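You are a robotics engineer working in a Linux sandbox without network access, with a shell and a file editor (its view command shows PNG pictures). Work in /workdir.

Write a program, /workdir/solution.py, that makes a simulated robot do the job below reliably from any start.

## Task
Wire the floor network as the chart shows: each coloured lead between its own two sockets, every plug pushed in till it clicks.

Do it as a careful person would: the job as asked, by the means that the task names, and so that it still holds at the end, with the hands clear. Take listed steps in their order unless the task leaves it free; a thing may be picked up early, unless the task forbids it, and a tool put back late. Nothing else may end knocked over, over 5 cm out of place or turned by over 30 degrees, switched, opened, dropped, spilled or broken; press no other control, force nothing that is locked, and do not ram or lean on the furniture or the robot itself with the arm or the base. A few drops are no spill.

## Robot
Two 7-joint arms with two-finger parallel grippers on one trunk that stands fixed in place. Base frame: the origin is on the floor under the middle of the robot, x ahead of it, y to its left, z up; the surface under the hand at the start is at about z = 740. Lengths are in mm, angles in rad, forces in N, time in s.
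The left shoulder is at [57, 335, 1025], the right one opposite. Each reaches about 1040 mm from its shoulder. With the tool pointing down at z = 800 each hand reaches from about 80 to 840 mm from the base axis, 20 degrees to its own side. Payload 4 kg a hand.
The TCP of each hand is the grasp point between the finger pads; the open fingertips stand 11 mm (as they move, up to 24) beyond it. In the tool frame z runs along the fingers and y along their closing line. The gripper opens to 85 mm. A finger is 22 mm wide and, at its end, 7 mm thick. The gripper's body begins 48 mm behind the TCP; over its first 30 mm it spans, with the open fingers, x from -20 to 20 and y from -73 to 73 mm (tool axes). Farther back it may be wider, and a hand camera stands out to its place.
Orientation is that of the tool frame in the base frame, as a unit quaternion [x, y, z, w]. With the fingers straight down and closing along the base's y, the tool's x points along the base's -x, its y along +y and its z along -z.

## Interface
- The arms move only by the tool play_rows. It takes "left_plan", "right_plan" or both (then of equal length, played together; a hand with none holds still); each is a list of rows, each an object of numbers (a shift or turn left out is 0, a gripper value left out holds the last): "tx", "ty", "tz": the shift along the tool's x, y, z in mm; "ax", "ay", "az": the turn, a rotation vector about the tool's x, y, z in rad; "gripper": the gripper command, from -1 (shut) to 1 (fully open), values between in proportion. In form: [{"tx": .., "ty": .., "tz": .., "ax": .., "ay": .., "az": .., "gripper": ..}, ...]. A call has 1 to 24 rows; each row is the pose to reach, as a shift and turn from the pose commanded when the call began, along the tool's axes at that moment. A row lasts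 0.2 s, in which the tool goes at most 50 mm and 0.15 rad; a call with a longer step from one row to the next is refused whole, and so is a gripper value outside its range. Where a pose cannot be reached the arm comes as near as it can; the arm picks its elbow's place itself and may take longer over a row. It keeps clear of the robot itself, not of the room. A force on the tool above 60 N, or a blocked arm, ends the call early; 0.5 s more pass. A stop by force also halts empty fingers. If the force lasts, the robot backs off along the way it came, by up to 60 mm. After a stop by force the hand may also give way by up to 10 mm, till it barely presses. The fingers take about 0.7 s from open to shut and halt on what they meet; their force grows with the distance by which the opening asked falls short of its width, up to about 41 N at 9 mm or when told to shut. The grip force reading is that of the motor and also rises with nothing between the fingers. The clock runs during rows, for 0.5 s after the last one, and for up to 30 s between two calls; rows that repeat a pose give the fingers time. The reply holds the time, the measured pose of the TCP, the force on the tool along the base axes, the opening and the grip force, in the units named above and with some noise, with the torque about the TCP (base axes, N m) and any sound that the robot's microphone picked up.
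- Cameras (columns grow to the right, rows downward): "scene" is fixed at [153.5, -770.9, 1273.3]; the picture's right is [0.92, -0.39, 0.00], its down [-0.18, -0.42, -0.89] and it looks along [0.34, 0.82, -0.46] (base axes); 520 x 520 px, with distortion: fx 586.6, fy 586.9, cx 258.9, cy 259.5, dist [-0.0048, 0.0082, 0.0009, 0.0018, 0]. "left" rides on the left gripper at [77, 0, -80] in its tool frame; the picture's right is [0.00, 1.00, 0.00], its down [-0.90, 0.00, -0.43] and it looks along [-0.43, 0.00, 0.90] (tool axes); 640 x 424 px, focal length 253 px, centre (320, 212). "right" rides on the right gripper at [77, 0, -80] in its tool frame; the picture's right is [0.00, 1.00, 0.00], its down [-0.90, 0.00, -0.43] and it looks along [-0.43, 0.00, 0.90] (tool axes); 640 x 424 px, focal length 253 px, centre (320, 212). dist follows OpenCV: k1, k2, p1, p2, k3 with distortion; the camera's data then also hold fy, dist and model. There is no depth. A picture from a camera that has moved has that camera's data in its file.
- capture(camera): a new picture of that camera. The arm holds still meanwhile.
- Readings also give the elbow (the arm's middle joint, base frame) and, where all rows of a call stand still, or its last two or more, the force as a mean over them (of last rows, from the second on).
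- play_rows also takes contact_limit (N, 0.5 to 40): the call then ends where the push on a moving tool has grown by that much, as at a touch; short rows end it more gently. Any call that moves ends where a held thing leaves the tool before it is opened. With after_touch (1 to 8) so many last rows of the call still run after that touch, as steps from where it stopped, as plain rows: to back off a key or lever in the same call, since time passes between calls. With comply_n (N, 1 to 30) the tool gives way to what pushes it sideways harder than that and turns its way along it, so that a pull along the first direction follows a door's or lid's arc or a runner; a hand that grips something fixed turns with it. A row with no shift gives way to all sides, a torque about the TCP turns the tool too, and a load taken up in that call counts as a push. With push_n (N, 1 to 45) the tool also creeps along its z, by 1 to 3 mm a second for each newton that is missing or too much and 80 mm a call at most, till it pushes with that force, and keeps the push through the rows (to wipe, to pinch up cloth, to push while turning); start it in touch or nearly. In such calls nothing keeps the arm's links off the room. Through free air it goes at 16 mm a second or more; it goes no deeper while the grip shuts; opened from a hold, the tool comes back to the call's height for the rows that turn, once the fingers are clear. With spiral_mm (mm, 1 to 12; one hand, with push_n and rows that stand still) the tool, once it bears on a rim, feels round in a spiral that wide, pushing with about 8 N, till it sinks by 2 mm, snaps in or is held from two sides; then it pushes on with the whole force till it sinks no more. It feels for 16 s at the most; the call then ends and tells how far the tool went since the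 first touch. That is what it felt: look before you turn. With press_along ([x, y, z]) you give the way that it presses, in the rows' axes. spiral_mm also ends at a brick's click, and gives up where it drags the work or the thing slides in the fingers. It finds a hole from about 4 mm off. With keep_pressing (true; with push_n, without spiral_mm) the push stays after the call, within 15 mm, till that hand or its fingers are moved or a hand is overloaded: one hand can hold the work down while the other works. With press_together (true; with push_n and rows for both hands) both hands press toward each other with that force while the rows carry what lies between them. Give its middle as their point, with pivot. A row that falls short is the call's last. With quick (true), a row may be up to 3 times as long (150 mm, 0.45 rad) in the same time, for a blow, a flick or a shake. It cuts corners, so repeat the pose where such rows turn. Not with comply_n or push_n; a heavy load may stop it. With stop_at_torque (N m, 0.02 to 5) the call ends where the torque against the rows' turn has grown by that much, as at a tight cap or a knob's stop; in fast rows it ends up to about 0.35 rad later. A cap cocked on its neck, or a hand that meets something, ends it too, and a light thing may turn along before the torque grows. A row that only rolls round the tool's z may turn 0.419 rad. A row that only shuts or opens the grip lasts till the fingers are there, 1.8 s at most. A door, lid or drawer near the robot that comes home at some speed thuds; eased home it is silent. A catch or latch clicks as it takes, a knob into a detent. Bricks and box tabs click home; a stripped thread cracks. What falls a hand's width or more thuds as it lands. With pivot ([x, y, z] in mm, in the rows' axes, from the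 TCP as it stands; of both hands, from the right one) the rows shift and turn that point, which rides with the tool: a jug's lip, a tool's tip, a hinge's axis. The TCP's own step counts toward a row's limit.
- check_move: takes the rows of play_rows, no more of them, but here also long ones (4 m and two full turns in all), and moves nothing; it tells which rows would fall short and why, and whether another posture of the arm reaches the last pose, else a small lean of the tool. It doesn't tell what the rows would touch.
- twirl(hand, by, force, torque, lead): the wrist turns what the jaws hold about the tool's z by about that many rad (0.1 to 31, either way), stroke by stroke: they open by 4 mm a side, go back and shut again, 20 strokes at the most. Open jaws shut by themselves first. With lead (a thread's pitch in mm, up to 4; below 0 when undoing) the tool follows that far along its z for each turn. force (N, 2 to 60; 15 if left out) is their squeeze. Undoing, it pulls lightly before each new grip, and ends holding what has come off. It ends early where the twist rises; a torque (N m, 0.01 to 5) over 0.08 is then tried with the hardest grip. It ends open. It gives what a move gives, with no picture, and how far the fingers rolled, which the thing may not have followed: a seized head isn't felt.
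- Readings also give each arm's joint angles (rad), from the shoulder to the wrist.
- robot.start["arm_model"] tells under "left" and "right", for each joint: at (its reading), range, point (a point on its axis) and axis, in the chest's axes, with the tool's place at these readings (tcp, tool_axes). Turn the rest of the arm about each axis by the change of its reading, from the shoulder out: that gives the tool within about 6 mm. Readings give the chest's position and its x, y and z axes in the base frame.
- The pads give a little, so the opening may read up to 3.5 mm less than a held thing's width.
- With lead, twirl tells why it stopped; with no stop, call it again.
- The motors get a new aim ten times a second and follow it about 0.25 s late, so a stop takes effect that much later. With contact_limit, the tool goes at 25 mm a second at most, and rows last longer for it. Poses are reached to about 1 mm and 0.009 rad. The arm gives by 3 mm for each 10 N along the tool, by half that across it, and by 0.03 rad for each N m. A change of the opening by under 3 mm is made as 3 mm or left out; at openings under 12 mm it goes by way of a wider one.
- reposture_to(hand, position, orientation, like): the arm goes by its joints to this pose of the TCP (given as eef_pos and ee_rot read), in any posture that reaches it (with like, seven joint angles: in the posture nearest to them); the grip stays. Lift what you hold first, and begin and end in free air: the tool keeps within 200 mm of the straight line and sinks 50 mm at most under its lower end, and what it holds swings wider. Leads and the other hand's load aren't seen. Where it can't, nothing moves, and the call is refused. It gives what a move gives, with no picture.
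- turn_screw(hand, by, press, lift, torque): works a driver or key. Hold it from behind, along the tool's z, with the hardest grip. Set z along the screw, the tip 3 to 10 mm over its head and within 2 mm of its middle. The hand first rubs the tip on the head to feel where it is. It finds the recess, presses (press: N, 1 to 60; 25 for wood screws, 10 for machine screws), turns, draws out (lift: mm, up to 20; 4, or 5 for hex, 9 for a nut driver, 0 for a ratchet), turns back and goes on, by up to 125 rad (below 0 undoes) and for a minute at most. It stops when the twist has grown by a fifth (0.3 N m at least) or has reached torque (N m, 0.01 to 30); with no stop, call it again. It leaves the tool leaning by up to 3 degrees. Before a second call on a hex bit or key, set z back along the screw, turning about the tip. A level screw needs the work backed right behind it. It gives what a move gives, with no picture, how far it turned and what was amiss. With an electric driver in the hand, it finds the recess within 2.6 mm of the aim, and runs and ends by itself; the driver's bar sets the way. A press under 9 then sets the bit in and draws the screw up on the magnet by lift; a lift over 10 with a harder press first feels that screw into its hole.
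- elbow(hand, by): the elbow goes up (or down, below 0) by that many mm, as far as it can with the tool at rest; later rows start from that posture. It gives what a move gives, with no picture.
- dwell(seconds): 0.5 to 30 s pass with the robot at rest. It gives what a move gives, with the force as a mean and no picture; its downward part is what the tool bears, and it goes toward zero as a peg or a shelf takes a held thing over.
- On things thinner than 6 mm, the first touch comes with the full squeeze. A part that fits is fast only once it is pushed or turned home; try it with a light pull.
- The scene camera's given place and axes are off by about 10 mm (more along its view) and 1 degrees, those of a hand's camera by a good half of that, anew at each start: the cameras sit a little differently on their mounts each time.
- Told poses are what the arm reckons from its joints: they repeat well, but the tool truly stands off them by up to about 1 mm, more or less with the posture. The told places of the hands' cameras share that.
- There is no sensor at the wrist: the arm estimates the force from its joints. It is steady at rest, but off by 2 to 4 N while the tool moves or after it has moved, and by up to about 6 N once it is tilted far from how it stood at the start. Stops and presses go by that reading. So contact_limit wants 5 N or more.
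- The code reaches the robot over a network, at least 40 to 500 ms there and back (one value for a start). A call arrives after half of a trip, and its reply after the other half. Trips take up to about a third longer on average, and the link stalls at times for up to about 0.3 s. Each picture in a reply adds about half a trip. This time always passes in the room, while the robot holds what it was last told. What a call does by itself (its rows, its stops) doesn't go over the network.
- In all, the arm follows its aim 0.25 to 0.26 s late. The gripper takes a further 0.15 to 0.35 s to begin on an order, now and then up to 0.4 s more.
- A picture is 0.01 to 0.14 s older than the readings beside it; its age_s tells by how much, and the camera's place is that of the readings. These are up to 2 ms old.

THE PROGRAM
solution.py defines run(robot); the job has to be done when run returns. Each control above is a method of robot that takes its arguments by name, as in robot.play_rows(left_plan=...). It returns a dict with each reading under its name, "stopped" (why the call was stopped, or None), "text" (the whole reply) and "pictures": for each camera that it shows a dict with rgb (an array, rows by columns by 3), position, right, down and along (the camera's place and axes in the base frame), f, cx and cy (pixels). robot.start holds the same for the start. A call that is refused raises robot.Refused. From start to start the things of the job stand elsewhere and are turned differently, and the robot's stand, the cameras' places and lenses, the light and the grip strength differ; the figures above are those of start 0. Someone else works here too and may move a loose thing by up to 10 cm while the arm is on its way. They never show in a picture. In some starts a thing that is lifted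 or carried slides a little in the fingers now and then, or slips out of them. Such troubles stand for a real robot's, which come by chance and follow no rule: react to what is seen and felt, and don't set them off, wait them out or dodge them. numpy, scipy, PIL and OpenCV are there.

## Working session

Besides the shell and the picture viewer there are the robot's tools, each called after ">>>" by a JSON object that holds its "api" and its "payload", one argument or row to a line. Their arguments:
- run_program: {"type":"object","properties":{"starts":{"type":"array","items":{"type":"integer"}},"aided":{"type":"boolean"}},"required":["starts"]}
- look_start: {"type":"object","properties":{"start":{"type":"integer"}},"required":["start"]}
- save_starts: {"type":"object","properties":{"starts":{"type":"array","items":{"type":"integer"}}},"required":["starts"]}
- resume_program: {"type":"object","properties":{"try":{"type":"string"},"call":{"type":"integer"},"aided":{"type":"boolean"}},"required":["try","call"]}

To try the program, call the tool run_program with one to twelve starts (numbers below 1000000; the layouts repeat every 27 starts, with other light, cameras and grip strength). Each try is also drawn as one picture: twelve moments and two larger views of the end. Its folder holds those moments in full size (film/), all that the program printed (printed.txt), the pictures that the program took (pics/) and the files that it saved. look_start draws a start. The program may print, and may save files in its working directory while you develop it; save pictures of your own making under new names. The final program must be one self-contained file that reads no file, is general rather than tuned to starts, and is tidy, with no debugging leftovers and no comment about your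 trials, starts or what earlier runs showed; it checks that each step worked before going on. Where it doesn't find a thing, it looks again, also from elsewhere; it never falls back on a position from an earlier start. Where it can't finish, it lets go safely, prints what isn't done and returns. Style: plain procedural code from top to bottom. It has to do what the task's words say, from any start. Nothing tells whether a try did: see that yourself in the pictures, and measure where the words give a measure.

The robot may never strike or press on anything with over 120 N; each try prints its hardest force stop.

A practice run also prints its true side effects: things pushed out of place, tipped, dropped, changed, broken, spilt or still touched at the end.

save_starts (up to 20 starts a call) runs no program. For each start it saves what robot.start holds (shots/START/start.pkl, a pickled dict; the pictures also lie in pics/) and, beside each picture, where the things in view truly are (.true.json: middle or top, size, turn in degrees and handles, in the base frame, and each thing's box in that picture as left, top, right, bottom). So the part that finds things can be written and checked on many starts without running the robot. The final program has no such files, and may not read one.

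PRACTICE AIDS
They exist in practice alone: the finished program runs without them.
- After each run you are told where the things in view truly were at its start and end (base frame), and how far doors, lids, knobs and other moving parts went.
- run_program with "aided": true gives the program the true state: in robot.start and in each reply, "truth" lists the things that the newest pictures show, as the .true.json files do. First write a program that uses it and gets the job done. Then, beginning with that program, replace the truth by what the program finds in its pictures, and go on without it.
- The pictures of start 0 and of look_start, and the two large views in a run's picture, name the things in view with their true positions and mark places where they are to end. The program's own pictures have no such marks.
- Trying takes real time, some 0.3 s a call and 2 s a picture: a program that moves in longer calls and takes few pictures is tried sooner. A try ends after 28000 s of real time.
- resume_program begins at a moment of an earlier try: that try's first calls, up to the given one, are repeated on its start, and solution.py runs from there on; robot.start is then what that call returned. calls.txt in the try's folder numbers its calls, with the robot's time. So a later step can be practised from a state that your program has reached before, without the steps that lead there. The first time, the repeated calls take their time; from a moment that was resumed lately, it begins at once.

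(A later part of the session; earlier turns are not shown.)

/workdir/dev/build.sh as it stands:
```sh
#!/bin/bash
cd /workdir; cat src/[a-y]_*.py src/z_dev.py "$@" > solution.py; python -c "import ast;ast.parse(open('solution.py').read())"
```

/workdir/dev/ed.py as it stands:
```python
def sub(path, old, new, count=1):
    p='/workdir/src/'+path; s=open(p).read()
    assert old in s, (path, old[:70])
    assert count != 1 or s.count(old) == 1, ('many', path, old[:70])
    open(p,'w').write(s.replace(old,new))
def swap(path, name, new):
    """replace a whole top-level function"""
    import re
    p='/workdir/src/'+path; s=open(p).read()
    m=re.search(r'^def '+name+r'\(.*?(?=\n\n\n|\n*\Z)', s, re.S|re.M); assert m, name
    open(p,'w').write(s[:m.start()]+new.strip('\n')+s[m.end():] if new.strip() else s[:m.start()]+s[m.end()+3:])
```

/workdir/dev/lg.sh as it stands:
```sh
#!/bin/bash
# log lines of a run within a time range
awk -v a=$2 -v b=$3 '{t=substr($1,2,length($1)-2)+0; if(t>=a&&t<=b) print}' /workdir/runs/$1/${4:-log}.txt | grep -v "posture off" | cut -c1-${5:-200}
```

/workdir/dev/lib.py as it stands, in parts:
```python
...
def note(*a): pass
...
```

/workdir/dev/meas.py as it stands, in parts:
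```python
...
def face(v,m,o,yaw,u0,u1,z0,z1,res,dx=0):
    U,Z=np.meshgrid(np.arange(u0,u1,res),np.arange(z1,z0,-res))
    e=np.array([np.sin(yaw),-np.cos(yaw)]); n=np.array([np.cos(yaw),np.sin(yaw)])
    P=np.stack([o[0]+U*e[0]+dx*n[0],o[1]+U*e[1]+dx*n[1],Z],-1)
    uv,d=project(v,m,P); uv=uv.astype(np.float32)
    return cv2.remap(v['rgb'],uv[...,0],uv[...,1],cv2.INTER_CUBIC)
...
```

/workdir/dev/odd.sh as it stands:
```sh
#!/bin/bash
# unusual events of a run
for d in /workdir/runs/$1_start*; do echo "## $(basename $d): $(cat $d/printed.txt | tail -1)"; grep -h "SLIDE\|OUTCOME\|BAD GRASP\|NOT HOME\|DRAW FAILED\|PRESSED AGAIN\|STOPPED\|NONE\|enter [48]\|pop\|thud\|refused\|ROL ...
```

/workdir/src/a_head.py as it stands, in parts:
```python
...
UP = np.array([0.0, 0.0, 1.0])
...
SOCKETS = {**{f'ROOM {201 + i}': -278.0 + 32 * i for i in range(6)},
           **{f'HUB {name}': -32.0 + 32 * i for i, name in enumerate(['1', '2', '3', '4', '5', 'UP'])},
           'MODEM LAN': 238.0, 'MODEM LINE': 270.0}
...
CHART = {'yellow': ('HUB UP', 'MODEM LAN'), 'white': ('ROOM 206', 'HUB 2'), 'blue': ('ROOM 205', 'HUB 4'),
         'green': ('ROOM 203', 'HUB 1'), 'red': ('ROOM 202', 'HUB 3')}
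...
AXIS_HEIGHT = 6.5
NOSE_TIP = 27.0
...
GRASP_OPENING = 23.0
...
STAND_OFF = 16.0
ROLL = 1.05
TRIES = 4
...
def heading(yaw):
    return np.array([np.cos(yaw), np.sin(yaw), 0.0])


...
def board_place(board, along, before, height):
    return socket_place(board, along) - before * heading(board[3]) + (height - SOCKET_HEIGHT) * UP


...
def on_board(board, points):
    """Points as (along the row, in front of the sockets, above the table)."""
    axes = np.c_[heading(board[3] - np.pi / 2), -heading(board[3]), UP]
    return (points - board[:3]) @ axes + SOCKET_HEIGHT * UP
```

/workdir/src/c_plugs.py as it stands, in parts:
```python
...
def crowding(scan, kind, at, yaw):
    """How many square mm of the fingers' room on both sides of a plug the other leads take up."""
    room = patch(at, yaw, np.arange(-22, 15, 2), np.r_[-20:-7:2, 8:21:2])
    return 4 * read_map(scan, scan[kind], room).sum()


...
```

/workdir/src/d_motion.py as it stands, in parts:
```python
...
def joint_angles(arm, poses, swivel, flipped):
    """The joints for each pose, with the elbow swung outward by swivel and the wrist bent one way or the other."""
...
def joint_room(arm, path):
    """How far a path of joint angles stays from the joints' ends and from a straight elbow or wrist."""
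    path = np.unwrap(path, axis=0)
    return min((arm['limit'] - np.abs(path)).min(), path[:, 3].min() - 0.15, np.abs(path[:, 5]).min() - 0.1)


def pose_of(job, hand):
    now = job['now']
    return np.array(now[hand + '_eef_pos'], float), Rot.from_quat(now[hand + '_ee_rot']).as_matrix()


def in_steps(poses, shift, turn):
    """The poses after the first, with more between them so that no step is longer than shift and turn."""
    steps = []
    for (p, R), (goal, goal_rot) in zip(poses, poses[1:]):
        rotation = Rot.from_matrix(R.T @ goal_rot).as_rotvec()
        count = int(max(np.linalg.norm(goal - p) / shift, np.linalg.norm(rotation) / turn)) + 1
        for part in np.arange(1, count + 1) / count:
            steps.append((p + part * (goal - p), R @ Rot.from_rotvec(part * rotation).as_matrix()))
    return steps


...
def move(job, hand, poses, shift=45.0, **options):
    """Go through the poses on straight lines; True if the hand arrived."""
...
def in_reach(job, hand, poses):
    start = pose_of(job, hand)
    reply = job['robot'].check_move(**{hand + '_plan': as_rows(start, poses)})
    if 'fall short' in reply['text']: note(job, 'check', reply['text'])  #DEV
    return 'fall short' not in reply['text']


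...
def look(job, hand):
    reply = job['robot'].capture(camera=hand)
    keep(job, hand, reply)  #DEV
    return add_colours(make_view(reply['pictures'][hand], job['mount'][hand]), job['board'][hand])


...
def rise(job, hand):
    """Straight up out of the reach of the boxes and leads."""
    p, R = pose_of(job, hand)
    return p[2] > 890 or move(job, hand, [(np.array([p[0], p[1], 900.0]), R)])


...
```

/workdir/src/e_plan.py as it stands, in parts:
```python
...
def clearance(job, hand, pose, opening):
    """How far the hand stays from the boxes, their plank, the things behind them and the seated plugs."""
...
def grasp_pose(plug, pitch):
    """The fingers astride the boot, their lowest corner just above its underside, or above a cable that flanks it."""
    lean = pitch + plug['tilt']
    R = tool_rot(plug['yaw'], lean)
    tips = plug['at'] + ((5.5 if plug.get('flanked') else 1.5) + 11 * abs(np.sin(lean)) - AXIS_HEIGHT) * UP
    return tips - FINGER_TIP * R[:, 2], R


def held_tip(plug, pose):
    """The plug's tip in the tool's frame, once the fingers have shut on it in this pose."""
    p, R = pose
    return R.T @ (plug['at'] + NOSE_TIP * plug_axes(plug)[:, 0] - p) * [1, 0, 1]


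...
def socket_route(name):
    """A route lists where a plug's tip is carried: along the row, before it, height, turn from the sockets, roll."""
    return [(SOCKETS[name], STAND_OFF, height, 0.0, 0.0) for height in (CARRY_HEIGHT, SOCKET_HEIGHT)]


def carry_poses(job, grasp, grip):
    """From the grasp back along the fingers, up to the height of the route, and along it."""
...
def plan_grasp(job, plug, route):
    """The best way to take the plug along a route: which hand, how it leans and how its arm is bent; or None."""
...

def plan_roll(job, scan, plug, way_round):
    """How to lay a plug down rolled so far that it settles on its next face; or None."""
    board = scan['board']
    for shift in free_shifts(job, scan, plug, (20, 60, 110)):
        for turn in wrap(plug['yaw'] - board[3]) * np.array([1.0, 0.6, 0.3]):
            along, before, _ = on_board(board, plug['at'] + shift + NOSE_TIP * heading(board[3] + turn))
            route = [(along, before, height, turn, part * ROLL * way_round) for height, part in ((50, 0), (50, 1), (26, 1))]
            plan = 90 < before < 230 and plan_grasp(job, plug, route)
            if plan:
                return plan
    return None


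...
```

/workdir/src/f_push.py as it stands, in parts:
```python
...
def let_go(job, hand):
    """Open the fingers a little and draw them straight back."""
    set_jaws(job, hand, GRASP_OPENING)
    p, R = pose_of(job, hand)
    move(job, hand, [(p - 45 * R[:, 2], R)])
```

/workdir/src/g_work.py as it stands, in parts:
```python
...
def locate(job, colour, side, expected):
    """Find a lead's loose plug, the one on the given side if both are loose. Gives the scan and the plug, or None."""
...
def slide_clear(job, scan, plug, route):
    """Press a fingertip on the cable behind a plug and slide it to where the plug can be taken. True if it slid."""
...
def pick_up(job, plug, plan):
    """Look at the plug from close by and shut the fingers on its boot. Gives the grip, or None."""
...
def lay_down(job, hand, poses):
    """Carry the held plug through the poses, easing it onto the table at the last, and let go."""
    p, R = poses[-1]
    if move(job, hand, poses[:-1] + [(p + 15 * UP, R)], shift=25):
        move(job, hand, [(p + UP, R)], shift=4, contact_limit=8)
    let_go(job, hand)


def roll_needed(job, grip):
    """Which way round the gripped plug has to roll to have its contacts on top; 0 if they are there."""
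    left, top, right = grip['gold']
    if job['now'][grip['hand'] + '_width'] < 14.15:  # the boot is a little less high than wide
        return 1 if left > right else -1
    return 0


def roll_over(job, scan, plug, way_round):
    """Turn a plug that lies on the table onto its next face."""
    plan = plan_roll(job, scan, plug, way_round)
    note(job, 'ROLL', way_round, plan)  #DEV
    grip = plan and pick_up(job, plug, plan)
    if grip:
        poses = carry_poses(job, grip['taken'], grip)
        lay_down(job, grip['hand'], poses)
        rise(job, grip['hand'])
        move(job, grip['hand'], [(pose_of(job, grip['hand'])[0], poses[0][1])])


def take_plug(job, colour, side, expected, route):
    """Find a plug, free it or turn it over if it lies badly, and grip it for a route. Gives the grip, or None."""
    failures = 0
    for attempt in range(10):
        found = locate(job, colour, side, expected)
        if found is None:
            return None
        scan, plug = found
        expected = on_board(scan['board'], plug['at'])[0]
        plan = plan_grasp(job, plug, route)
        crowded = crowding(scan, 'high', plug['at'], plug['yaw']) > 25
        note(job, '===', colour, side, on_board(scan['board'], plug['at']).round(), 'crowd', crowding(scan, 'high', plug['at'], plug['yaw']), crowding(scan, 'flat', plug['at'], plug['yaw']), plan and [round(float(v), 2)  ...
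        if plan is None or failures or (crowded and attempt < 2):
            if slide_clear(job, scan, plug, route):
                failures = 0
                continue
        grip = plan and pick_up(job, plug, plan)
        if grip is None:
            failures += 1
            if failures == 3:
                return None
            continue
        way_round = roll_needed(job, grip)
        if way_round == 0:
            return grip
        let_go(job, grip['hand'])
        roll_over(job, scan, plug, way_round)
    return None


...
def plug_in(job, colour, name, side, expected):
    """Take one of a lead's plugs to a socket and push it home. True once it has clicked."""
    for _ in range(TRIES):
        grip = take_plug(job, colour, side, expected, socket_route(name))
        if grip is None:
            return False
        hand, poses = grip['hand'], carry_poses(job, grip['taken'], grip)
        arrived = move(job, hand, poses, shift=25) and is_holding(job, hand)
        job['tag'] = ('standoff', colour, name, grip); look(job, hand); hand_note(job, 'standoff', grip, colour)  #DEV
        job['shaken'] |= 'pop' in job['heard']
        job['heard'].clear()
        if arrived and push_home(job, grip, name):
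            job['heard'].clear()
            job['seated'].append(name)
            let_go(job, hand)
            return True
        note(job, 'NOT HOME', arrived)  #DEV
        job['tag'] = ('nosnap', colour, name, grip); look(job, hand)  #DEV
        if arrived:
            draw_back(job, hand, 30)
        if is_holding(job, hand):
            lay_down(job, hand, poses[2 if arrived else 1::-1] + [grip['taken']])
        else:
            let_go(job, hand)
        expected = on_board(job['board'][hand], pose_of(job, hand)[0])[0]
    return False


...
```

```bash
cd /workdir && ls runs | tail -20; ls data data/018_start15 | head -30; cat dev/show.py; cat dev/lib.py; grep -h "===\|NOT HOME\|grasped" runs/018_start15/log.txt | cut -c1-150
```

```text
014_start5
015_start2
016_start11
016_start2
017_start15
017_start16
018_start12
018_start13
018_start14
018_start15
018_start17
018_start18
018_start19
018_start20
018_start21
018_start22
018_start23
018_start24
019_start16
019_start21
data:
018_start15
018_start20
018_start21
018_start22
018_start23
019_start16
019_start21

data/018_start15:
kept.pkl
pics
exec(open('/workdir/dev/lib.py').read())
# usage: show.py name RUN:t,t,t [RUN:t,...] -> montage of the pictures nearest to these times
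ims=[]
for arg in sys.argv[2:]:
    run_, ts = arg.split(':'); ks = load_run(run_)
    for t in map(float, ts.split(',')):
        k = min(ks, key=lambda k: abs(k['reading']['time_s']-t))
        ims.append(label(cv2.imread(k['file'])[..., ::-1], f"{run_[9:]} {k['reading']['time_s']:.0f} {k['hand']} {k['tag'][:3] if k['tag'][0] in ('scan','standoff','nosnap') else k['tag'][:2]}"))
save(sys.argv[1], grid(ims, 3 if len(ims)>4 else 2))
import pickle, glob, os, sys, time
import numpy as np
np.set_printoptions(precision=2, suppress=True, linewidth=190)
for part in sorted(os.path.basename(f)[:-3] for f in glob.glob('/workdir/src/[a-y]_*.py')):
    if os.path.exists(f'/workdir/src/{part}.py'):
        exec(compile(open(f'/workdir/src/{part}.py').read(), part, 'exec'))
def note(*a): pass
def load_run(name):
    d = pickle.load(open(f'/workdir/runs/{name}/kept.pkl','rb'))
    fs = [f for f in sorted(glob.glob(f'/workdir/runs/{name}/pics/*.png'), key=lambda f:int(os.path.basename(f).split('_')[0])) if not os.path.basename(f).startswith('000_')]
    for k, f in zip(d['kept'], fs): k['file'] = f; k['mount'] = d['mount'].get(k['hand']); k['top'] = d['top']
    assert len(fs) == len(d['kept']), (len(fs), len(d['kept']))
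    return d['kept']
def view_of(k):
    return make_view({**k['pic'], 'rgb': cv2.imread(k['file'])[..., ::-1].copy()}, k['mount'])
def topdown(view, board, h=0.0, u0=-700, u1=750, d0=-120, d1=380, res=1.0):
    right, out = heading(board[3]-np.pi/2), -heading(board[3])
    return resample(view, board[:3] + (h-42)*UP + u0*right + d0*out, res*out, res*right, (int((d1-d0)/res), int((u1-u0)/res)))
def save(name, rgb): cv2.imwrite(f'/workdir/view/{name}.png', np.ascontiguousarray(rgb[..., ::-1]))
def grid(ims, n):
    ims = list(ims)
    while len(ims) % n: ims.append(ims[0]*0)
    return np.vstack([np.hstack(ims[i:i+n]) for i in range(0, len(ims), n)])
def label(im, t, pos=(4,14), col=(255,255,0), s=0.5):
    im = np.ascontiguousarray(im); cv2.putText(im, str(t), pos, 0, s, col, 1, cv2.LINE_AA); return im
[52] === white 1 [-222.0, 105.0, 8.0] crowd 0.0 0.0 {'hand': 'left', 'swivel': 0.5, 'flipped': False, 'cost': 0.26, 'pitch': 0.25}
[67] grasped w 14.4 tip err [1.2, 0.0, -1.0] tilt 0
[91] === blue 1 [-397.0, -3.0, 7.0] crowd 4.7 0.0 {'hand': 'left', 'swivel': 0.5, 'flipped': False, 'cost': 0.18, 'pitch': 0.25}
[105] grasped w 14.4 tip err [0.7, 0.0, -0.6] tilt 0
[129] === green 1 [-207.0, 215.0, 9.0] crowd 0.0 117.61 {'hand': 'left', 'swivel': 0.5, 'flipped': False, 'cost': 0.45, 'pitch': 0.25}
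[147] grasped w 14.4 tip err [-0.6, -0.0, -0.4] tilt 0
[172] === red 1 [-353.0, 202.0, 8.0] crowd 0.0 1.35 {'hand': 'left', 'swivel': 0.5, 'flipped': False, 'cost': 0.68, 'pitch': 0.25}
[186] grasped w 14.4 tip err [0.3, 0.0, -0.6] tilt 0
[214] === green -1 [215.0, 208.0, 10.0] crowd 23.66 1.31 {'hand': 'right', 'swivel': 0.5, 'flipped': False, 'cost': 0.69, 'pitch': 0.25}
[230] grasped w 14.4 tip err [-0.5, 0.0, 0.1] tilt 0
[255] === white -1 [307.0, 55.0, 7.0] crowd 0.0 182.79 {'hand': 'right', 'swivel': 0.5, 'flipped': False, 'cost': 0.64, 'pitch': 0.15}
[271] grasped w 14.4 tip err [0.9, 0.0, 0.2] tilt -1
[296] === red -1 [150.0, 197.0, 9.0] crowd 0.0 3.61 {'hand': 'right', 'swivel': 0.5, 'flipped': False, 'cost': 0.56, 'pitch': 0.25}
[312] grasped w 14.4 tip err [0.1, 0.0, -0.1] tilt 0
[336] === blue -1 [175.0, 40.0, 24.0] crowd 107.49 199.61 []
[362] === blue -1 [151.0, 80.0, 11.0] crowd 0.0 68.04 []
[392] === blue -1 [157.0, 128.0, 12.0] crowd 0.03 76.17 {'hand': 'right', 'swivel': 0.5, 'flipped': False, 'cost': 0.53, 'pitch': 0.25}
[412] grasped w 13.7 tip err [24.2, 0.0, -9.9] tilt 9
[458] NOT HOME True
[486] === blue -1 [155.0, 133.0, 10.0] crowd 0.0 142.82 {'hand': 'right', 'swivel': 0.5, 'flipped': False, 'cost': 0.53, 'pitch': 0.35}
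[505] grasped w 13.7 tip err [32.5, 0.0, -14.0] tilt 5
[557] NOT HOME True
[580] === yellow -1 [443.0, 82.0, 6.0] crowd 0.17 0.0 {'hand': 'right', 'swivel': 0.7, 'flipped': False, 'cost': 0.23, 'pitch': 0.25}
[596] grasped w 14.4 tip err [0.1, 0.0, 0.2] tilt 0
[627] === yellow 1 [151.0, 127.0, 7.0] crowd 9.97 41.52 {'hand': 'left', 'swivel': 0.5, 'flipped': False, 'cost': 0.47, 'pitch': 0.25}
[646] grasped w 15.2 tip err [-8.2, 0.0, 0.0] tilt 6
[688] === yellow -1 [570.0, 61.0, 7.0] crowd 9.07 0.17 {'hand': 'right', 'swivel': 0.5, 'flipped': False, 'cost': 0.1, 'pitch': 0.25}
[703] grasped w 14.4 tip err [0.0, 0.0, 0.2] tilt 0
```

```bash
cd /workdir && ls runs/018_start15 runs/018_start15/film | head -40; python dev/show.py a 018_start15:52,129,336,720 018_start22:129,720
```

```text
runs/018_start15:
calls.txt
film
film.png
kept.pkl
log.txt
moves.txt
pics
printed.txt
solution.py

runs/018_start15/film:
00_0s.png
01_32s.png
02_78s.png
03_101s.png
04_131s.png
05_164s.png
06_228s.png
07_283s.png
08_354s.png
09_441s.png
10_632s.png
11_735s.png
```

View /workdir/view/a.png

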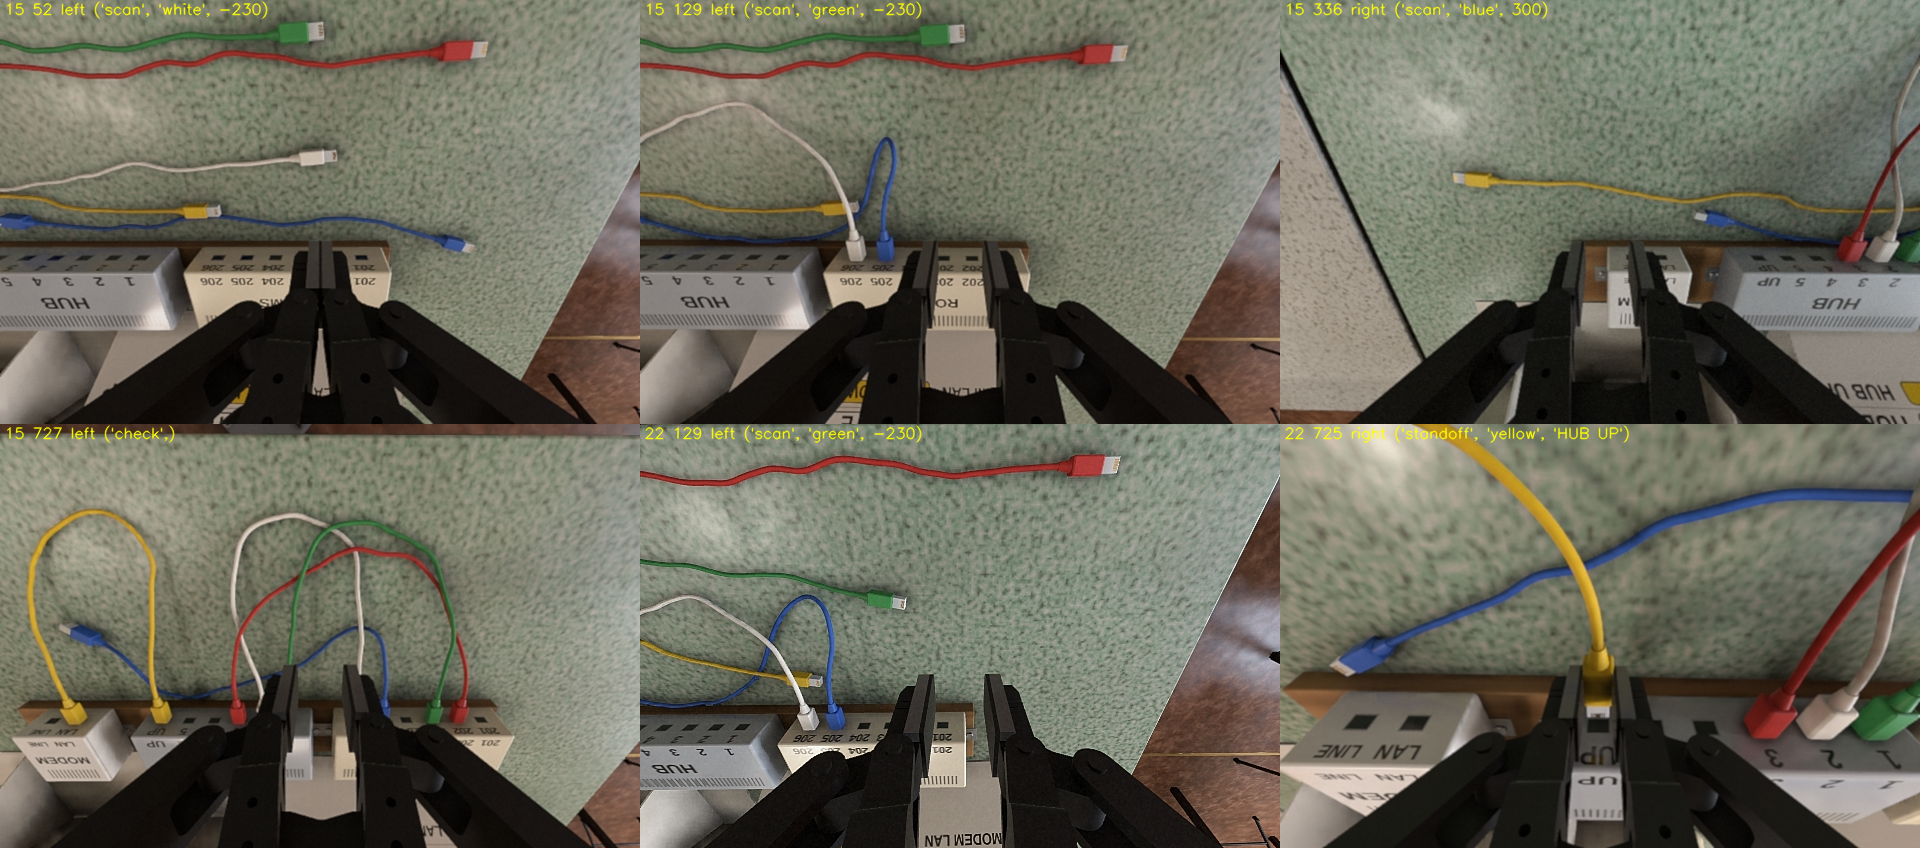

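```bash
cd /workdir && cat > /tmp/e.py <<'EOF'
exec(open('/workdir/dev/ed.py').read())
sub('a_head.py', 'ROLL = 1.05', 'ROLL = 0.92')
swap('e_plan.py', 'plan_roll', '''
def rolling_routes(job, scan, plug, way_round):
    """Routes that draw a plug's lead nearly straight and end with the plug rolled on a free spot, the best first."""
    board = scan['board']
    fixed = [SOCKETS[name] for name in CHART[plug['colour']] if name in job['seated']]
    root = np.array([fixed[0], 85.0]) if fixed else on_board(board, plug['at'] - 420 * heading(plug['yaw']))[:2]
    outward = np.sign(on_board(board, plug['at'])[0] - root[0])
    options = []
    for before, slack, share, roll in itertools.product(range(110, 250, 25), (0, 40), (1.0, 0.6, 0.3), (ROLL, 0.0)):
        far = root[0] + outward * np.sqrt(max(480 ** 2 - (before - root[1]) ** 2, 0))
        straight = -np.arctan2(far - root[0], root[1] - before)
        along, turn = far - outward * (slack + 70 * (1 - share)), share * straight
        at = board_place(board, along, before, AXIS_HEIGHT) - NOSE_TIP * heading(board[3] + turn)
        crowd = crowding(scan, 'high', at, board[3] + turn) / 40 + crowding(scan, 'flat', at, board[3] + turn) / 60
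        route = [(far, before, 50, straight, 0.0)] + [(along, before, up, turn, roll * way_round) for up in (50, 12)]
        if -530 < along < 570:
            options.append((crowd + slack / 200 + 0.3 * (1 - share) + 3 * (roll == 0), route))
    return [route for _, route in sorted(options, key=lambda option: option[0])]
''')
swap('g_work.py', 'roll_over', '''
def roll_over(job, scan, plug, grip, way_round):
    """Draw the gripped plug's lead straight, which untwists it, and lay the plug down to settle on its next face."""
    hand = grip['hand']
    for route in rolling_routes(job, scan, plug, way_round):
        poses = carry_poses(job, grip['taken'], {**grip, 'route': route})
        path = joint_angles(job['arm'][hand], in_steps(poses, 80.0, 0.3), grip['swivel'], grip['flipped'])
        if (joint_room(job['arm'][hand], path) > 0 and clearance(job, hand, poses[-1], GRASP_OPENING) > 10
                and in_reach(job, hand, poses)):
            note(job, 'ROLL', way_round, np.round(route, 2).tolist())  #DEV
            move(job, hand, poses[:2], shift=25)
            move(job, hand, poses[2:3], shift=20, contact_limit=8)
            job['tag'] = ('pulled', plug['colour']); look(job, hand)  #DEV
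            lay_down(job, hand, poses[3:])
            job['tag'] = ('rolled', plug['colour']); look(job, hand)  #DEV
            rise(job, hand)
            move(job, hand, [(pose_of(job, hand)[0], poses[2][1])])
            return
    let_go(job, hand)
''')
sub('g_work.py', '''        let_go(job, grip['hand'])
        roll_over(job, scan, plug, way_round)
''', '''        roll_over(job, scan, plug, grip, way_round)
        expected = on_board(scan['board'], pose_of(job, grip['hand'])[0])[0]
''')
EOF
python /tmp/e.py && dev/build.sh && cat > /tmp/t.py <<'EOF'
exec(open('/workdir/dev/lib.py').read())
board=np.array([650,0,782,0.0])
job=dict(board=dict(left=board,right=board),seated=['HUB 1','HUB 3'])
for fl in (False,True):
  plug=dict(at=board_place(board,200,150,6.5),yaw=-1.57,tilt=0,roll=0,flanked=fl)
  for pitch in (0.15,0.25,0.35,0.5,0.65):
    g=grasp_pose(plug,pitch); c=carry_poses(job,g,dict(hand='right',pitch=pitch,route=socket_route('HUB 2'),held=held_tip(plug,g)))
    print(fl,pitch,clearance(job,'right',c[-1],GRASP_OPENING))
EOF
OMP_NUM_THREADS=1 python /tmp/t.py
```

```text
False 0.15 4.605263157894729
False 0.25 5.0698361641273095
False 0.35 5.55263157894737
False 0.5 5.55263157894737
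False 0.65 5.552631578947366
True 0.15 5.552631578947363
True 0.25 5.55263157894737
True 0.35 5.55263157894737
True 0.5 5.55263157894737
True 0.65 5.552631578947366
```

```bash
cd /workdir && sed -i 's/for up in (50, 12)\]/for up in (50, 16)]/' src/e_plan.py && dev/build.sh
```

```text
(no output)
```

>>> {"api": "run_program", "payload": {
  "starts": [15,22],
  "aided": true
}}

```text
start 15: the program ran to its end; ended at 788 s after 494 calls; force stops 0; side effects: none; picture: runs/020_start15/film.png
truly, at the start (base frame, mm): red lead middle [438.0, 209.0, 743.0]; red plug middle [411.0, 475.0, 747.0], turned 6.0 degrees; red plug middle [465.0, -57.0, 747.0], turned -174.0 degrees; green lead middle [428.0, 62.0, 743.0]; green plug middle [407.0, 329.0, 747.0], turned 8.0 degrees; green plug middle [440.0, -206.0, 747.0], turned -178.0 degrees; yellow lead middle [588.0, -49.0, 743.0]; yellow plug middle [587.0, 219.0, 747.0], turned 4.0 degrees; yellow plug middle [581.0, -316.0, 747.0], turned 178.0 degrees; blue lead middle [603.0, 266.0, 743.0]; blue plug middle [612.0, 531.0, 747.0], turned -11.0 degrees; blue plug middle [614.0, -1.0, 747.0], turned 176.0 degrees; white lead middle [555.0, 85.0, 743.0]; white plug middle [515.0, 350.0, 747.0], turned 9.0 degrees; white plug middle [596.0, -179.0, 747.0], turned -171.0 degrees
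truly, at the end (base frame, mm): red lead middle [491.0, 233.0, 760.0]; red plug middle [607.0, 377.0, 782.0], turned -86.0 degrees; red plug middle [625.0, 101.0, 782.0], turned -88.0 degrees; green lead middle [480.0, 246.0, 760.0]; green plug middle [609.0, 346.0, 782.0], turned -87.0 degrees; green plug middle [621.0, 165.0, 782.0], turned -87.0 degrees; yellow lead middle [497.0, -50.0, 760.0]; yellow plug middle [631.0, 5.0, 782.0], turned -86.0 degrees; yellow plug middle [638.0, -103.0, 782.0], turned -86.0 degrees; blue lead middle [498.0, 162.0, 761.0]; blue plug middle [613.0, 282.0, 782.0], turned -87.0 degrees; blue plug middle [627.0, 69.0, 782.0], turned -86.0 degrees; white lead middle [487.0, 159.0, 759.0]; white plug middle [615.0, 250.0, 782.0], turned -86.0 degrees; white plug middle [623.0, 133.0, 782.0], turned -86.0 degrees
All plugs have clicked home.

start 22: the program ran to its end; ended at 790 s after 446 calls; force stops 0; side effects: none; picture: runs/020_start22/film.png
truly, at the start (base frame, mm): red lead middle [362.0, 142.0, 743.0]; red plug middle [378.0, 409.0, 747.0], turned -3.0 degrees; red plug middle [347.0, -125.0, 747.0], turned 177.0 degrees; green lead middle [413.0, -48.0, 743.0]; green plug middle [482.0, 210.0, 747.0], turned -15.0 degrees; green plug middle [343.0, -307.0, 747.0], turned 165.0 degrees; yellow lead middle [498.0, -169.0, 743.0]; yellow plug middle [577.0, 86.0, 747.0], turned -13.0 degrees; yellow plug middle [424.0, -427.0, 747.0], turned 164.0 degrees; blue lead middle [561.0, 113.0, 743.0]; blue plug middle [542.0, 380.0, 747.0], turned 4.0 degrees; blue plug middle [580.0, -154.0, 747.0], turned -176.0 degrees; white lead middle [532.0, -43.0, 744.0]; white plug middle [525.0,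 222.0, 747.0], turned -6.0 degrees; white plug middle [512.0, -304.0, 747.0], turned 161.0 degrees; wiring chart middle [844.0, 152.0, 862.0], turned -90.0 degrees
truly, at the end (base frame, mm): red lead middle [489.0, 101.0, 763.0]; red plug middle [622.0, 229.0, 782.0], turned -94.0 degrees; red plug middle [605.0, -47.0, 782.0], turned -94.0 degrees; green lead middle [480.0, 111.0, 759.0]; green plug middle [620.0, 197.0, 782.0], turned -94.0 degrees; green plug middle [609.0, 17.0, 782.0], turned -94.0 degrees; yellow lead middle [459.0, -181.0, 760.0]; yellow plug middle [599.0, -143.0, 782.0], turned -94.0 degrees; yellow plug middle [592.0, -252.0, 782.0], turned -94.0 degrees; blue lead middle [484.0, 26.0, 757.0]; blue plug middle [616.0, 133.0, 782.0], turned -94.0 degrees; blue plug middle [602.0, -79.0, 782.0], turned -93.0 degrees; white lead middle [473.0, 44.0, 759.0]; white plug middle [614.0, 102.0, 782.0], turned -94.0 degrees; white plug middle [607.0, -15.0, 782.0], turned -93.0 degrees
All plugs have clicked home.
```

```bash
cd /workdir && dev/odd.sh 020 160; dev/lg.sh 020_start15 330 620 log 170 | grep -v "scan NONE"; echo; dev/lg.sh 020_start22 330 620 log 170 | grep  "===\|short\|grasped\|ROLL\|close"
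```

```text
## 020_start15: All plugs have clicked home.
[405] SLIDE ([129.0, 22.0, 28.0], [116.0, 86.0, 28.0])|[442] SLIDE ([122.0, 61.0, 28.0], [119.0, 126.0, 28.0])|[492] ROLL -1 [[305.96, 235.0, 50.0, -1.89, 0.0], [305.96, 235.0, 50.0, -1.89, -0.92], [305.96, 235.0, 16.0, -1.89, -0.92]]|[682] enter 4 [1.7, -8.3, -0.4] F [-2.0, 0.0, -3.0] w 14.4|[705] SLIDE ([530.0, 74.0, 28.0], [507.0, 107.0, 28.0])|
## 020_start22: All plugs have clicked home.
[440] SLIDE ([132.0, 24.0, 28.0], [121.0, 88.0, 28.0])|[498] ROLL -1 [[305.96, 235.0, 50.0, -1.89, 0.0], [305.96, 235.0, 50.0, -1.89, -0.92], [305.96, 235.0, 16.0, -1.89, -0.92]]|
[330] HEARD snap
[330] press 26 [0. 0.] [1.3, -14.1, -0.4] F [-26.0, -14.0, 6.0] w 14.4
[332] eased [1.3, -14.2, -0.1] F [-2.0, -2.0, -1.0] w 14.4
[348] scan red [149.0, 197.0, 7.0] -68 fit 0.89 0.89 err [-0.6, -0.1, -0.4, 0, 0]
[348] === red -1 [150.0, 196.0, 7.0] crowd 0.0 1.05 ['right', 0.5, False, 0.48, 0.25]
[359] close red [149.0, 196.0, 7.0] -68 fit 0.91 [0.94, 0.91, 1.3, -0.0, 0.0] err [-0.1, -0.1, -0.4, 1, 0]
[364] short by 0.19 flanked False gold [0.01, 0.28, -0.0]
[365] grasped w 14.8 tip err [-0.2, 0.0, -0.3] tilt 0
[370] standoff w 14.4 tip err [-0.0, 0.0, 0.0] tilt 0
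[374] enter 0 [1.2, -8.6, 0.1] F [-10.0, -5.0, 0.0] w 14.4
[376] HEARD snap
[376] press 26 [0. 0.] [1.6, -14.0, -0.5] F [-24.0, -9.0, 4.0] w 14.4
[379] eased [1.6, -14.1, -0.4] F [-4.0, -3.0, -2.0] w 14.4
[393] scan blue [164.0, 31.0, 7.0] -102 fit 0.85 0.63 err [-0.9, 4.0, -0.4, -48, 0]
[393] scan blue [107.0, 5.0, 7.0] 51 fit 0.59 0.59 err [-32.7, 57.5, -0.4, 106, 0]
[405] scan blue [166.0, 31.0, 7.0] -101 fit 0.88 0.88 err [1.0, 2.5, -0.4, -47, 0]
[405] === blue -1 [168.0, 30.0, 7.0] crowd 0.0 4.87 None
[405] SLIDE ([129.0, 22.0, 28.0], [116.0, 86.0, 28.0])
[425] touched at 0.09
[442] scan blue [156.0, 83.0, 11.0] -122 fit 0.87 0.87 err [-1.1, 1.3, 0.8, -40, 6]
[442] === blue -1 [156.0, 83.0, 11.0] crowd 0.0 94.04 None
[442] SLIDE ([122.0, 61.0, 28.0], [119.0, 126.0, 28.0])
[452] touched at 0.57
[470] scan blue [162.0, 134.0, 11.0] -137 fit 0.87 0.87 err [-0.4, 0.4, 0.9, -20, -3]
[470] === blue -1 [162.0, 134.0, 11.0] crowd 0.0 62.53 ['right', 0.5, False, 0.53, 0.15]
[486] close blue [162.0, 134.0, 11.0] -136 fit 0.91 [] err [0.3, 0.1, 0.6, -20, 1]
[491] short by 0.46 flanked True gold [0.0, 0.01, 0.1]
[492] grasped w 14.0 tip err [9.3, 0.0, -2.2] tilt 7
[492] ROLL -1 [[305.96, 235.0, 50.0, -1.89, 0.0], [305.96, 235.0, 50.0, -1.89, -0.92], [305.96, 235.0, 16.0, -1.89, -0.92]]
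[527] scan blue [261.0, 230.0, 7.0] -111 fit 0.89 0.89 err [-0.4, -0.8, -0.4, 0, 0]
[527] === blue -1 [262.0, 229.0, 7.0] crowd 0.0 0.29 ['right', 0.5, False, 0.48, 0.25]
[541] close blue [261.0, 230.0, 7.0] -110 fit 0.9 [0.92, 0.9, 1.2, 0.03, -0.01] err [0.2, -0.6, -0.4, 0, 0]
[546] short by 1.1 flanked False gold [0.02, 0.22, 0.05]
[547] grasped w 14.4 tip err [0.1, 0.0, -0.4] tilt 0
[553] standoff w 14.4 tip err [0.2, 0.0, -0.7] tilt 0
[557] enter 0 [1.2, -8.3, -0.3] F [-10.0, -7.0, 2.0] w 14.4
[560] HEARD snap
[560] press 26 [0. 0.] [1.2, -13.8, -0.4] F [-26.0, -12.0, 4.0] w 14.4
[562] eased [1.3, -13.9, -0.2] F [-4.0, -4.0, -2.0] w 14.4
[576] scan yellow [445.0, 81.0, 7.0] -74 fit 0.9 0.9 err [-1.0, 0.5, -0.4, 1, 0]
[576] === yellow -1 [447.0, 81.0, 7.0] crowd 0.09 0.0 ['right', 0.7, False, 0.29, 0.25]
[589] close yellow [445.0, 82.0, 7.0] -76 fit 0.92 [0.93, 0.92, 0.8, -0.01, 0.0] err [-0.7, -0.2, -0.4, 0, 0]
[593] short by 0.39 flanked False gold [-0.02, 0.26, 0.0]
[595] grasped w 14.4 tip err [0.2, 0.0, -0.4] tilt 0

[343] close white [312.0, 81.0, 6.0] -85 fit 0.9 [0.92, 0.9, 1.3, -0.04, -0.07] err [-1.2, 0.7, -1.8, 0, 0]
[348] short by 1.57 flanked False gold [0.01, 0.23, -0.03]
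[350] grasped w 14.3 tip err [-1.7, 0.0, -1.5] tilt 0
[385] === red -1 [133.0, 264.0, 7.0] crowd 0.0 1.79 ['right', 0.5, False, 0.46, 0.25]
[400] close red [133.0, 264.0, 6.0] -87 fit 0.91 [0.94, 0.91, 1.4, 0.02, -0.01] err [-0.4, -0.0, -1.8, 0, 0]
[406] short by 0.82 flanked False gold [0.03, 0.21, -0.01]
[408] grasped w 14.3 tip err [0.2, 0.0, -1.9] tilt 0
[440] === blue -1 [172.0, 24.0, 7.0] crowd 0.0 0.53 None
[473] === blue -1 [163.0, 99.0, 10.0] crowd 0.0 77.76 ['right', 0.5, False, 0.16, 0.15]
[490] close blue [162.0, 99.0, 9.0] -124 fit 0.92 [] err [-0.1, 1.5, -0.9, -58, 1]
[496] short by 0.65 flanked True gold [0.2, 0.01, 0.47]
[498] grasped w 13.6 tip err [20.8, 0.0, -5.8] tilt 5
[498] ROLL -1 [[305.96, 235.0, 50.0, -1.89, 0.0], [305.96, 235.0, 50.0, -1.89, -0.92], [305.96, 235.0, 16.0, -1.89, -0.92]]
[537] === blue -1 [280.0, 223.0, 7.0] crowd 0.0 8.33 ['right', 0.5, False, 0.41, 0.35]
[551] close blue [280.0, 223.0, 6.0] -115 fit 0.9 [0.93, 0.9, 1.0, 0.03, -0.01] err [0.6, -1.1, -1.8, 0, 0]
[556] short by 0.92 flanked False gold [0.01, 0.22, 0.04]
[558] grasped w 14.3 tip err [-0.0, 0.0, -1.9] tilt 0
[592] === yellow -1 [387.0, 166.0, 7.0] crowd 0.0 0.02 ['right', 0.7, False, 0.89, 0.25]
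[607] close yellow [387.0, 165.0, 6.0] -83 fit 0.9 [0.92, 0.9, 1.0, -0.01, -0.03] err [-0.6, -0.1, -1.8, -1, 0]
[612] short by 0.89 flanked False gold [0.03, 0.24, -0.0]
[614] grasped w 14.3 tip err [-1.0, 0.0, -1.6] tilt 0
```

```bash
cd /workdir && cat > /tmp/e.py <<'EOF'
exec(open('/workdir/dev/ed.py').read())
swap('g_work.py', 'roll_needed', '''
def way_upright(grip):
    """Which way round a plug has to roll to bring its gold contacts to the top."""
    left, _, right = grip['gold']
    return 1 if left > right + 0.03 else -1


def is_on_side(job, grip):
    """The boot is a little less high than wide, and the contacts show on one face only."""
    left, top, right = grip['gold']
    return job['now'][grip['hand'] + '_width'] < 14.15 + np.clip(2 * (max(left, right) - top), -0.3, 0.3)
''')
swap('g_work.py', 'roll_over', '''
def lay_out(job, grip, way_round):
    """Draw the held plug's lead straight, which untwists it, and lay the plug on a free spot, rolled this way round."""
    hand = grip['hand']
    for route in rolling_routes(job, grip['scan'], grip['plug'], way_round):
        poses = carry_poses(job, pose_of(job, hand), {**grip, 'route': route})
        path = joint_angles(job['arm'][hand], in_steps(poses, 80.0, 0.3), grip['swivel'], grip['flipped'])
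        if (joint_room(job['arm'][hand], path) > 0 and clearance(job, hand, poses[-1], GRASP_OPENING) > 10
                and in_reach(job, hand, poses)):
            note(job, 'ROLL', way_round, np.round(route, 2).tolist())  #DEV
            move(job, hand, poses[:2], shift=25)
            move(job, hand, poses[2:3], shift=20, contact_limit=8)
            lay_down(job, hand, poses[3:])
            job['tag'] = ('rolled', grip['plug']['colour']); look(job, hand)  #DEV
            rise(job, hand)
            move(job, hand, [(pose_of(job, hand)[0], poses[2][1])])
            return
    p, R = grip['taken']
    lay_down(job, hand, [(p + 60 * UP, R), (p, R)])
''')
swap('g_work.py', 'take_plug', '''
def take_plug(job, colour, side, expected, route):
    """Find a plug, free it or turn it over if it lies badly, and grip it for a route. Gives the grip, or None."""
    missed = []
    for attempt in range(10):
        found = locate(job, colour, side, expected)
        if found is None:
            return None
        scan, plug = found
        expected = on_board(scan['board'], plug['at'])[0]
        misses = sum(np.linalg.norm(plug['at'] - place) < 15 for place in missed)
        if misses == 3:
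            return None
        plan = plan_grasp(job, plug, route)
        crowded = crowding(scan, 'high', plug['at'], plug['yaw']) > 25
        note(job, '===', colour, side, on_board(scan['board'], plug['at']).round(), 'crowd', crowding(scan, 'high', plug['at'], plug['yaw']), crowding(scan, 'flat', plug['at'], plug['yaw']), plan and [round(float(v), 2) if isinstance(v, float) else v for k, v in plan.items() if k != 'route'])  #DEV
        if (plan is None or misses or (crowded and attempt < 2)) and slide_clear(job, scan, plug, route):
            continue
        grip = plan and pick_up(job, plug, {**plan, 'scan': scan, 'plug': plug})
        if grip is None:
            missed.append(plug['at'])
        elif is_on_side(job, grip):
            lay_out(job, grip, way_upright(grip))
            expected = hand_along(job)
        else:
            return grip
    return None
''')
sub('g_work.py', '''            lay_down(job, hand, poses[2 if arrived else 1::-1] + [grip['taken']])
        else:
            let_go(job, hand)
        expected = on_board(job['board'][hand], pose_of(job, hand)[0])[0]
''', '''            lay_out(job, grip, 0 if grip['gold'][1] > 0.1 else way_upright(grip))
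        else:
            let_go(job, hand)
        expected = hand_along(job)
''')
sub('d_motion.py', '''def in_steps(''', '''def hand_along(job):
    """The working hand's place along the socket row."""
    return on_board(job['board'][job['hand']], pose_of(job, job['hand'])[0])[0]


def in_steps(''')
EOF
python /tmp/e.py && dev/build.sh
```

```text
(no output)
```

```bash
cd /workdir && cat runs/01[789]*/log.txt runs/020*/log.txt | grep "grasped w" | awk '{print $4}' | sort | uniq -c | tr '\n' ';'; cat > /tmp/e.py <<'EOF'
exec(open('/workdir/dev/ed.py').read())
swap('g_work.py', 'is_on_side', '''
def is_on_side(job, grip):
    """The boot is a little less high than wide, and the contacts show on top only if the plug is upright."""
    return job['now'][grip['hand'] + '_width'] < (13.95 if grip['gold'][1] > 0.1 else 14.25)
''')
EOF
python /tmp/e.py && dev/build.sh
```

```text
      1 13.6;     12 13.7;      3 14.0;     83 14.3;     80 14.4;     21 14.5;      1 14.7;      8 14.8;      3 14.9;      1 15.0;      1 15.1;      1 15.2;
```

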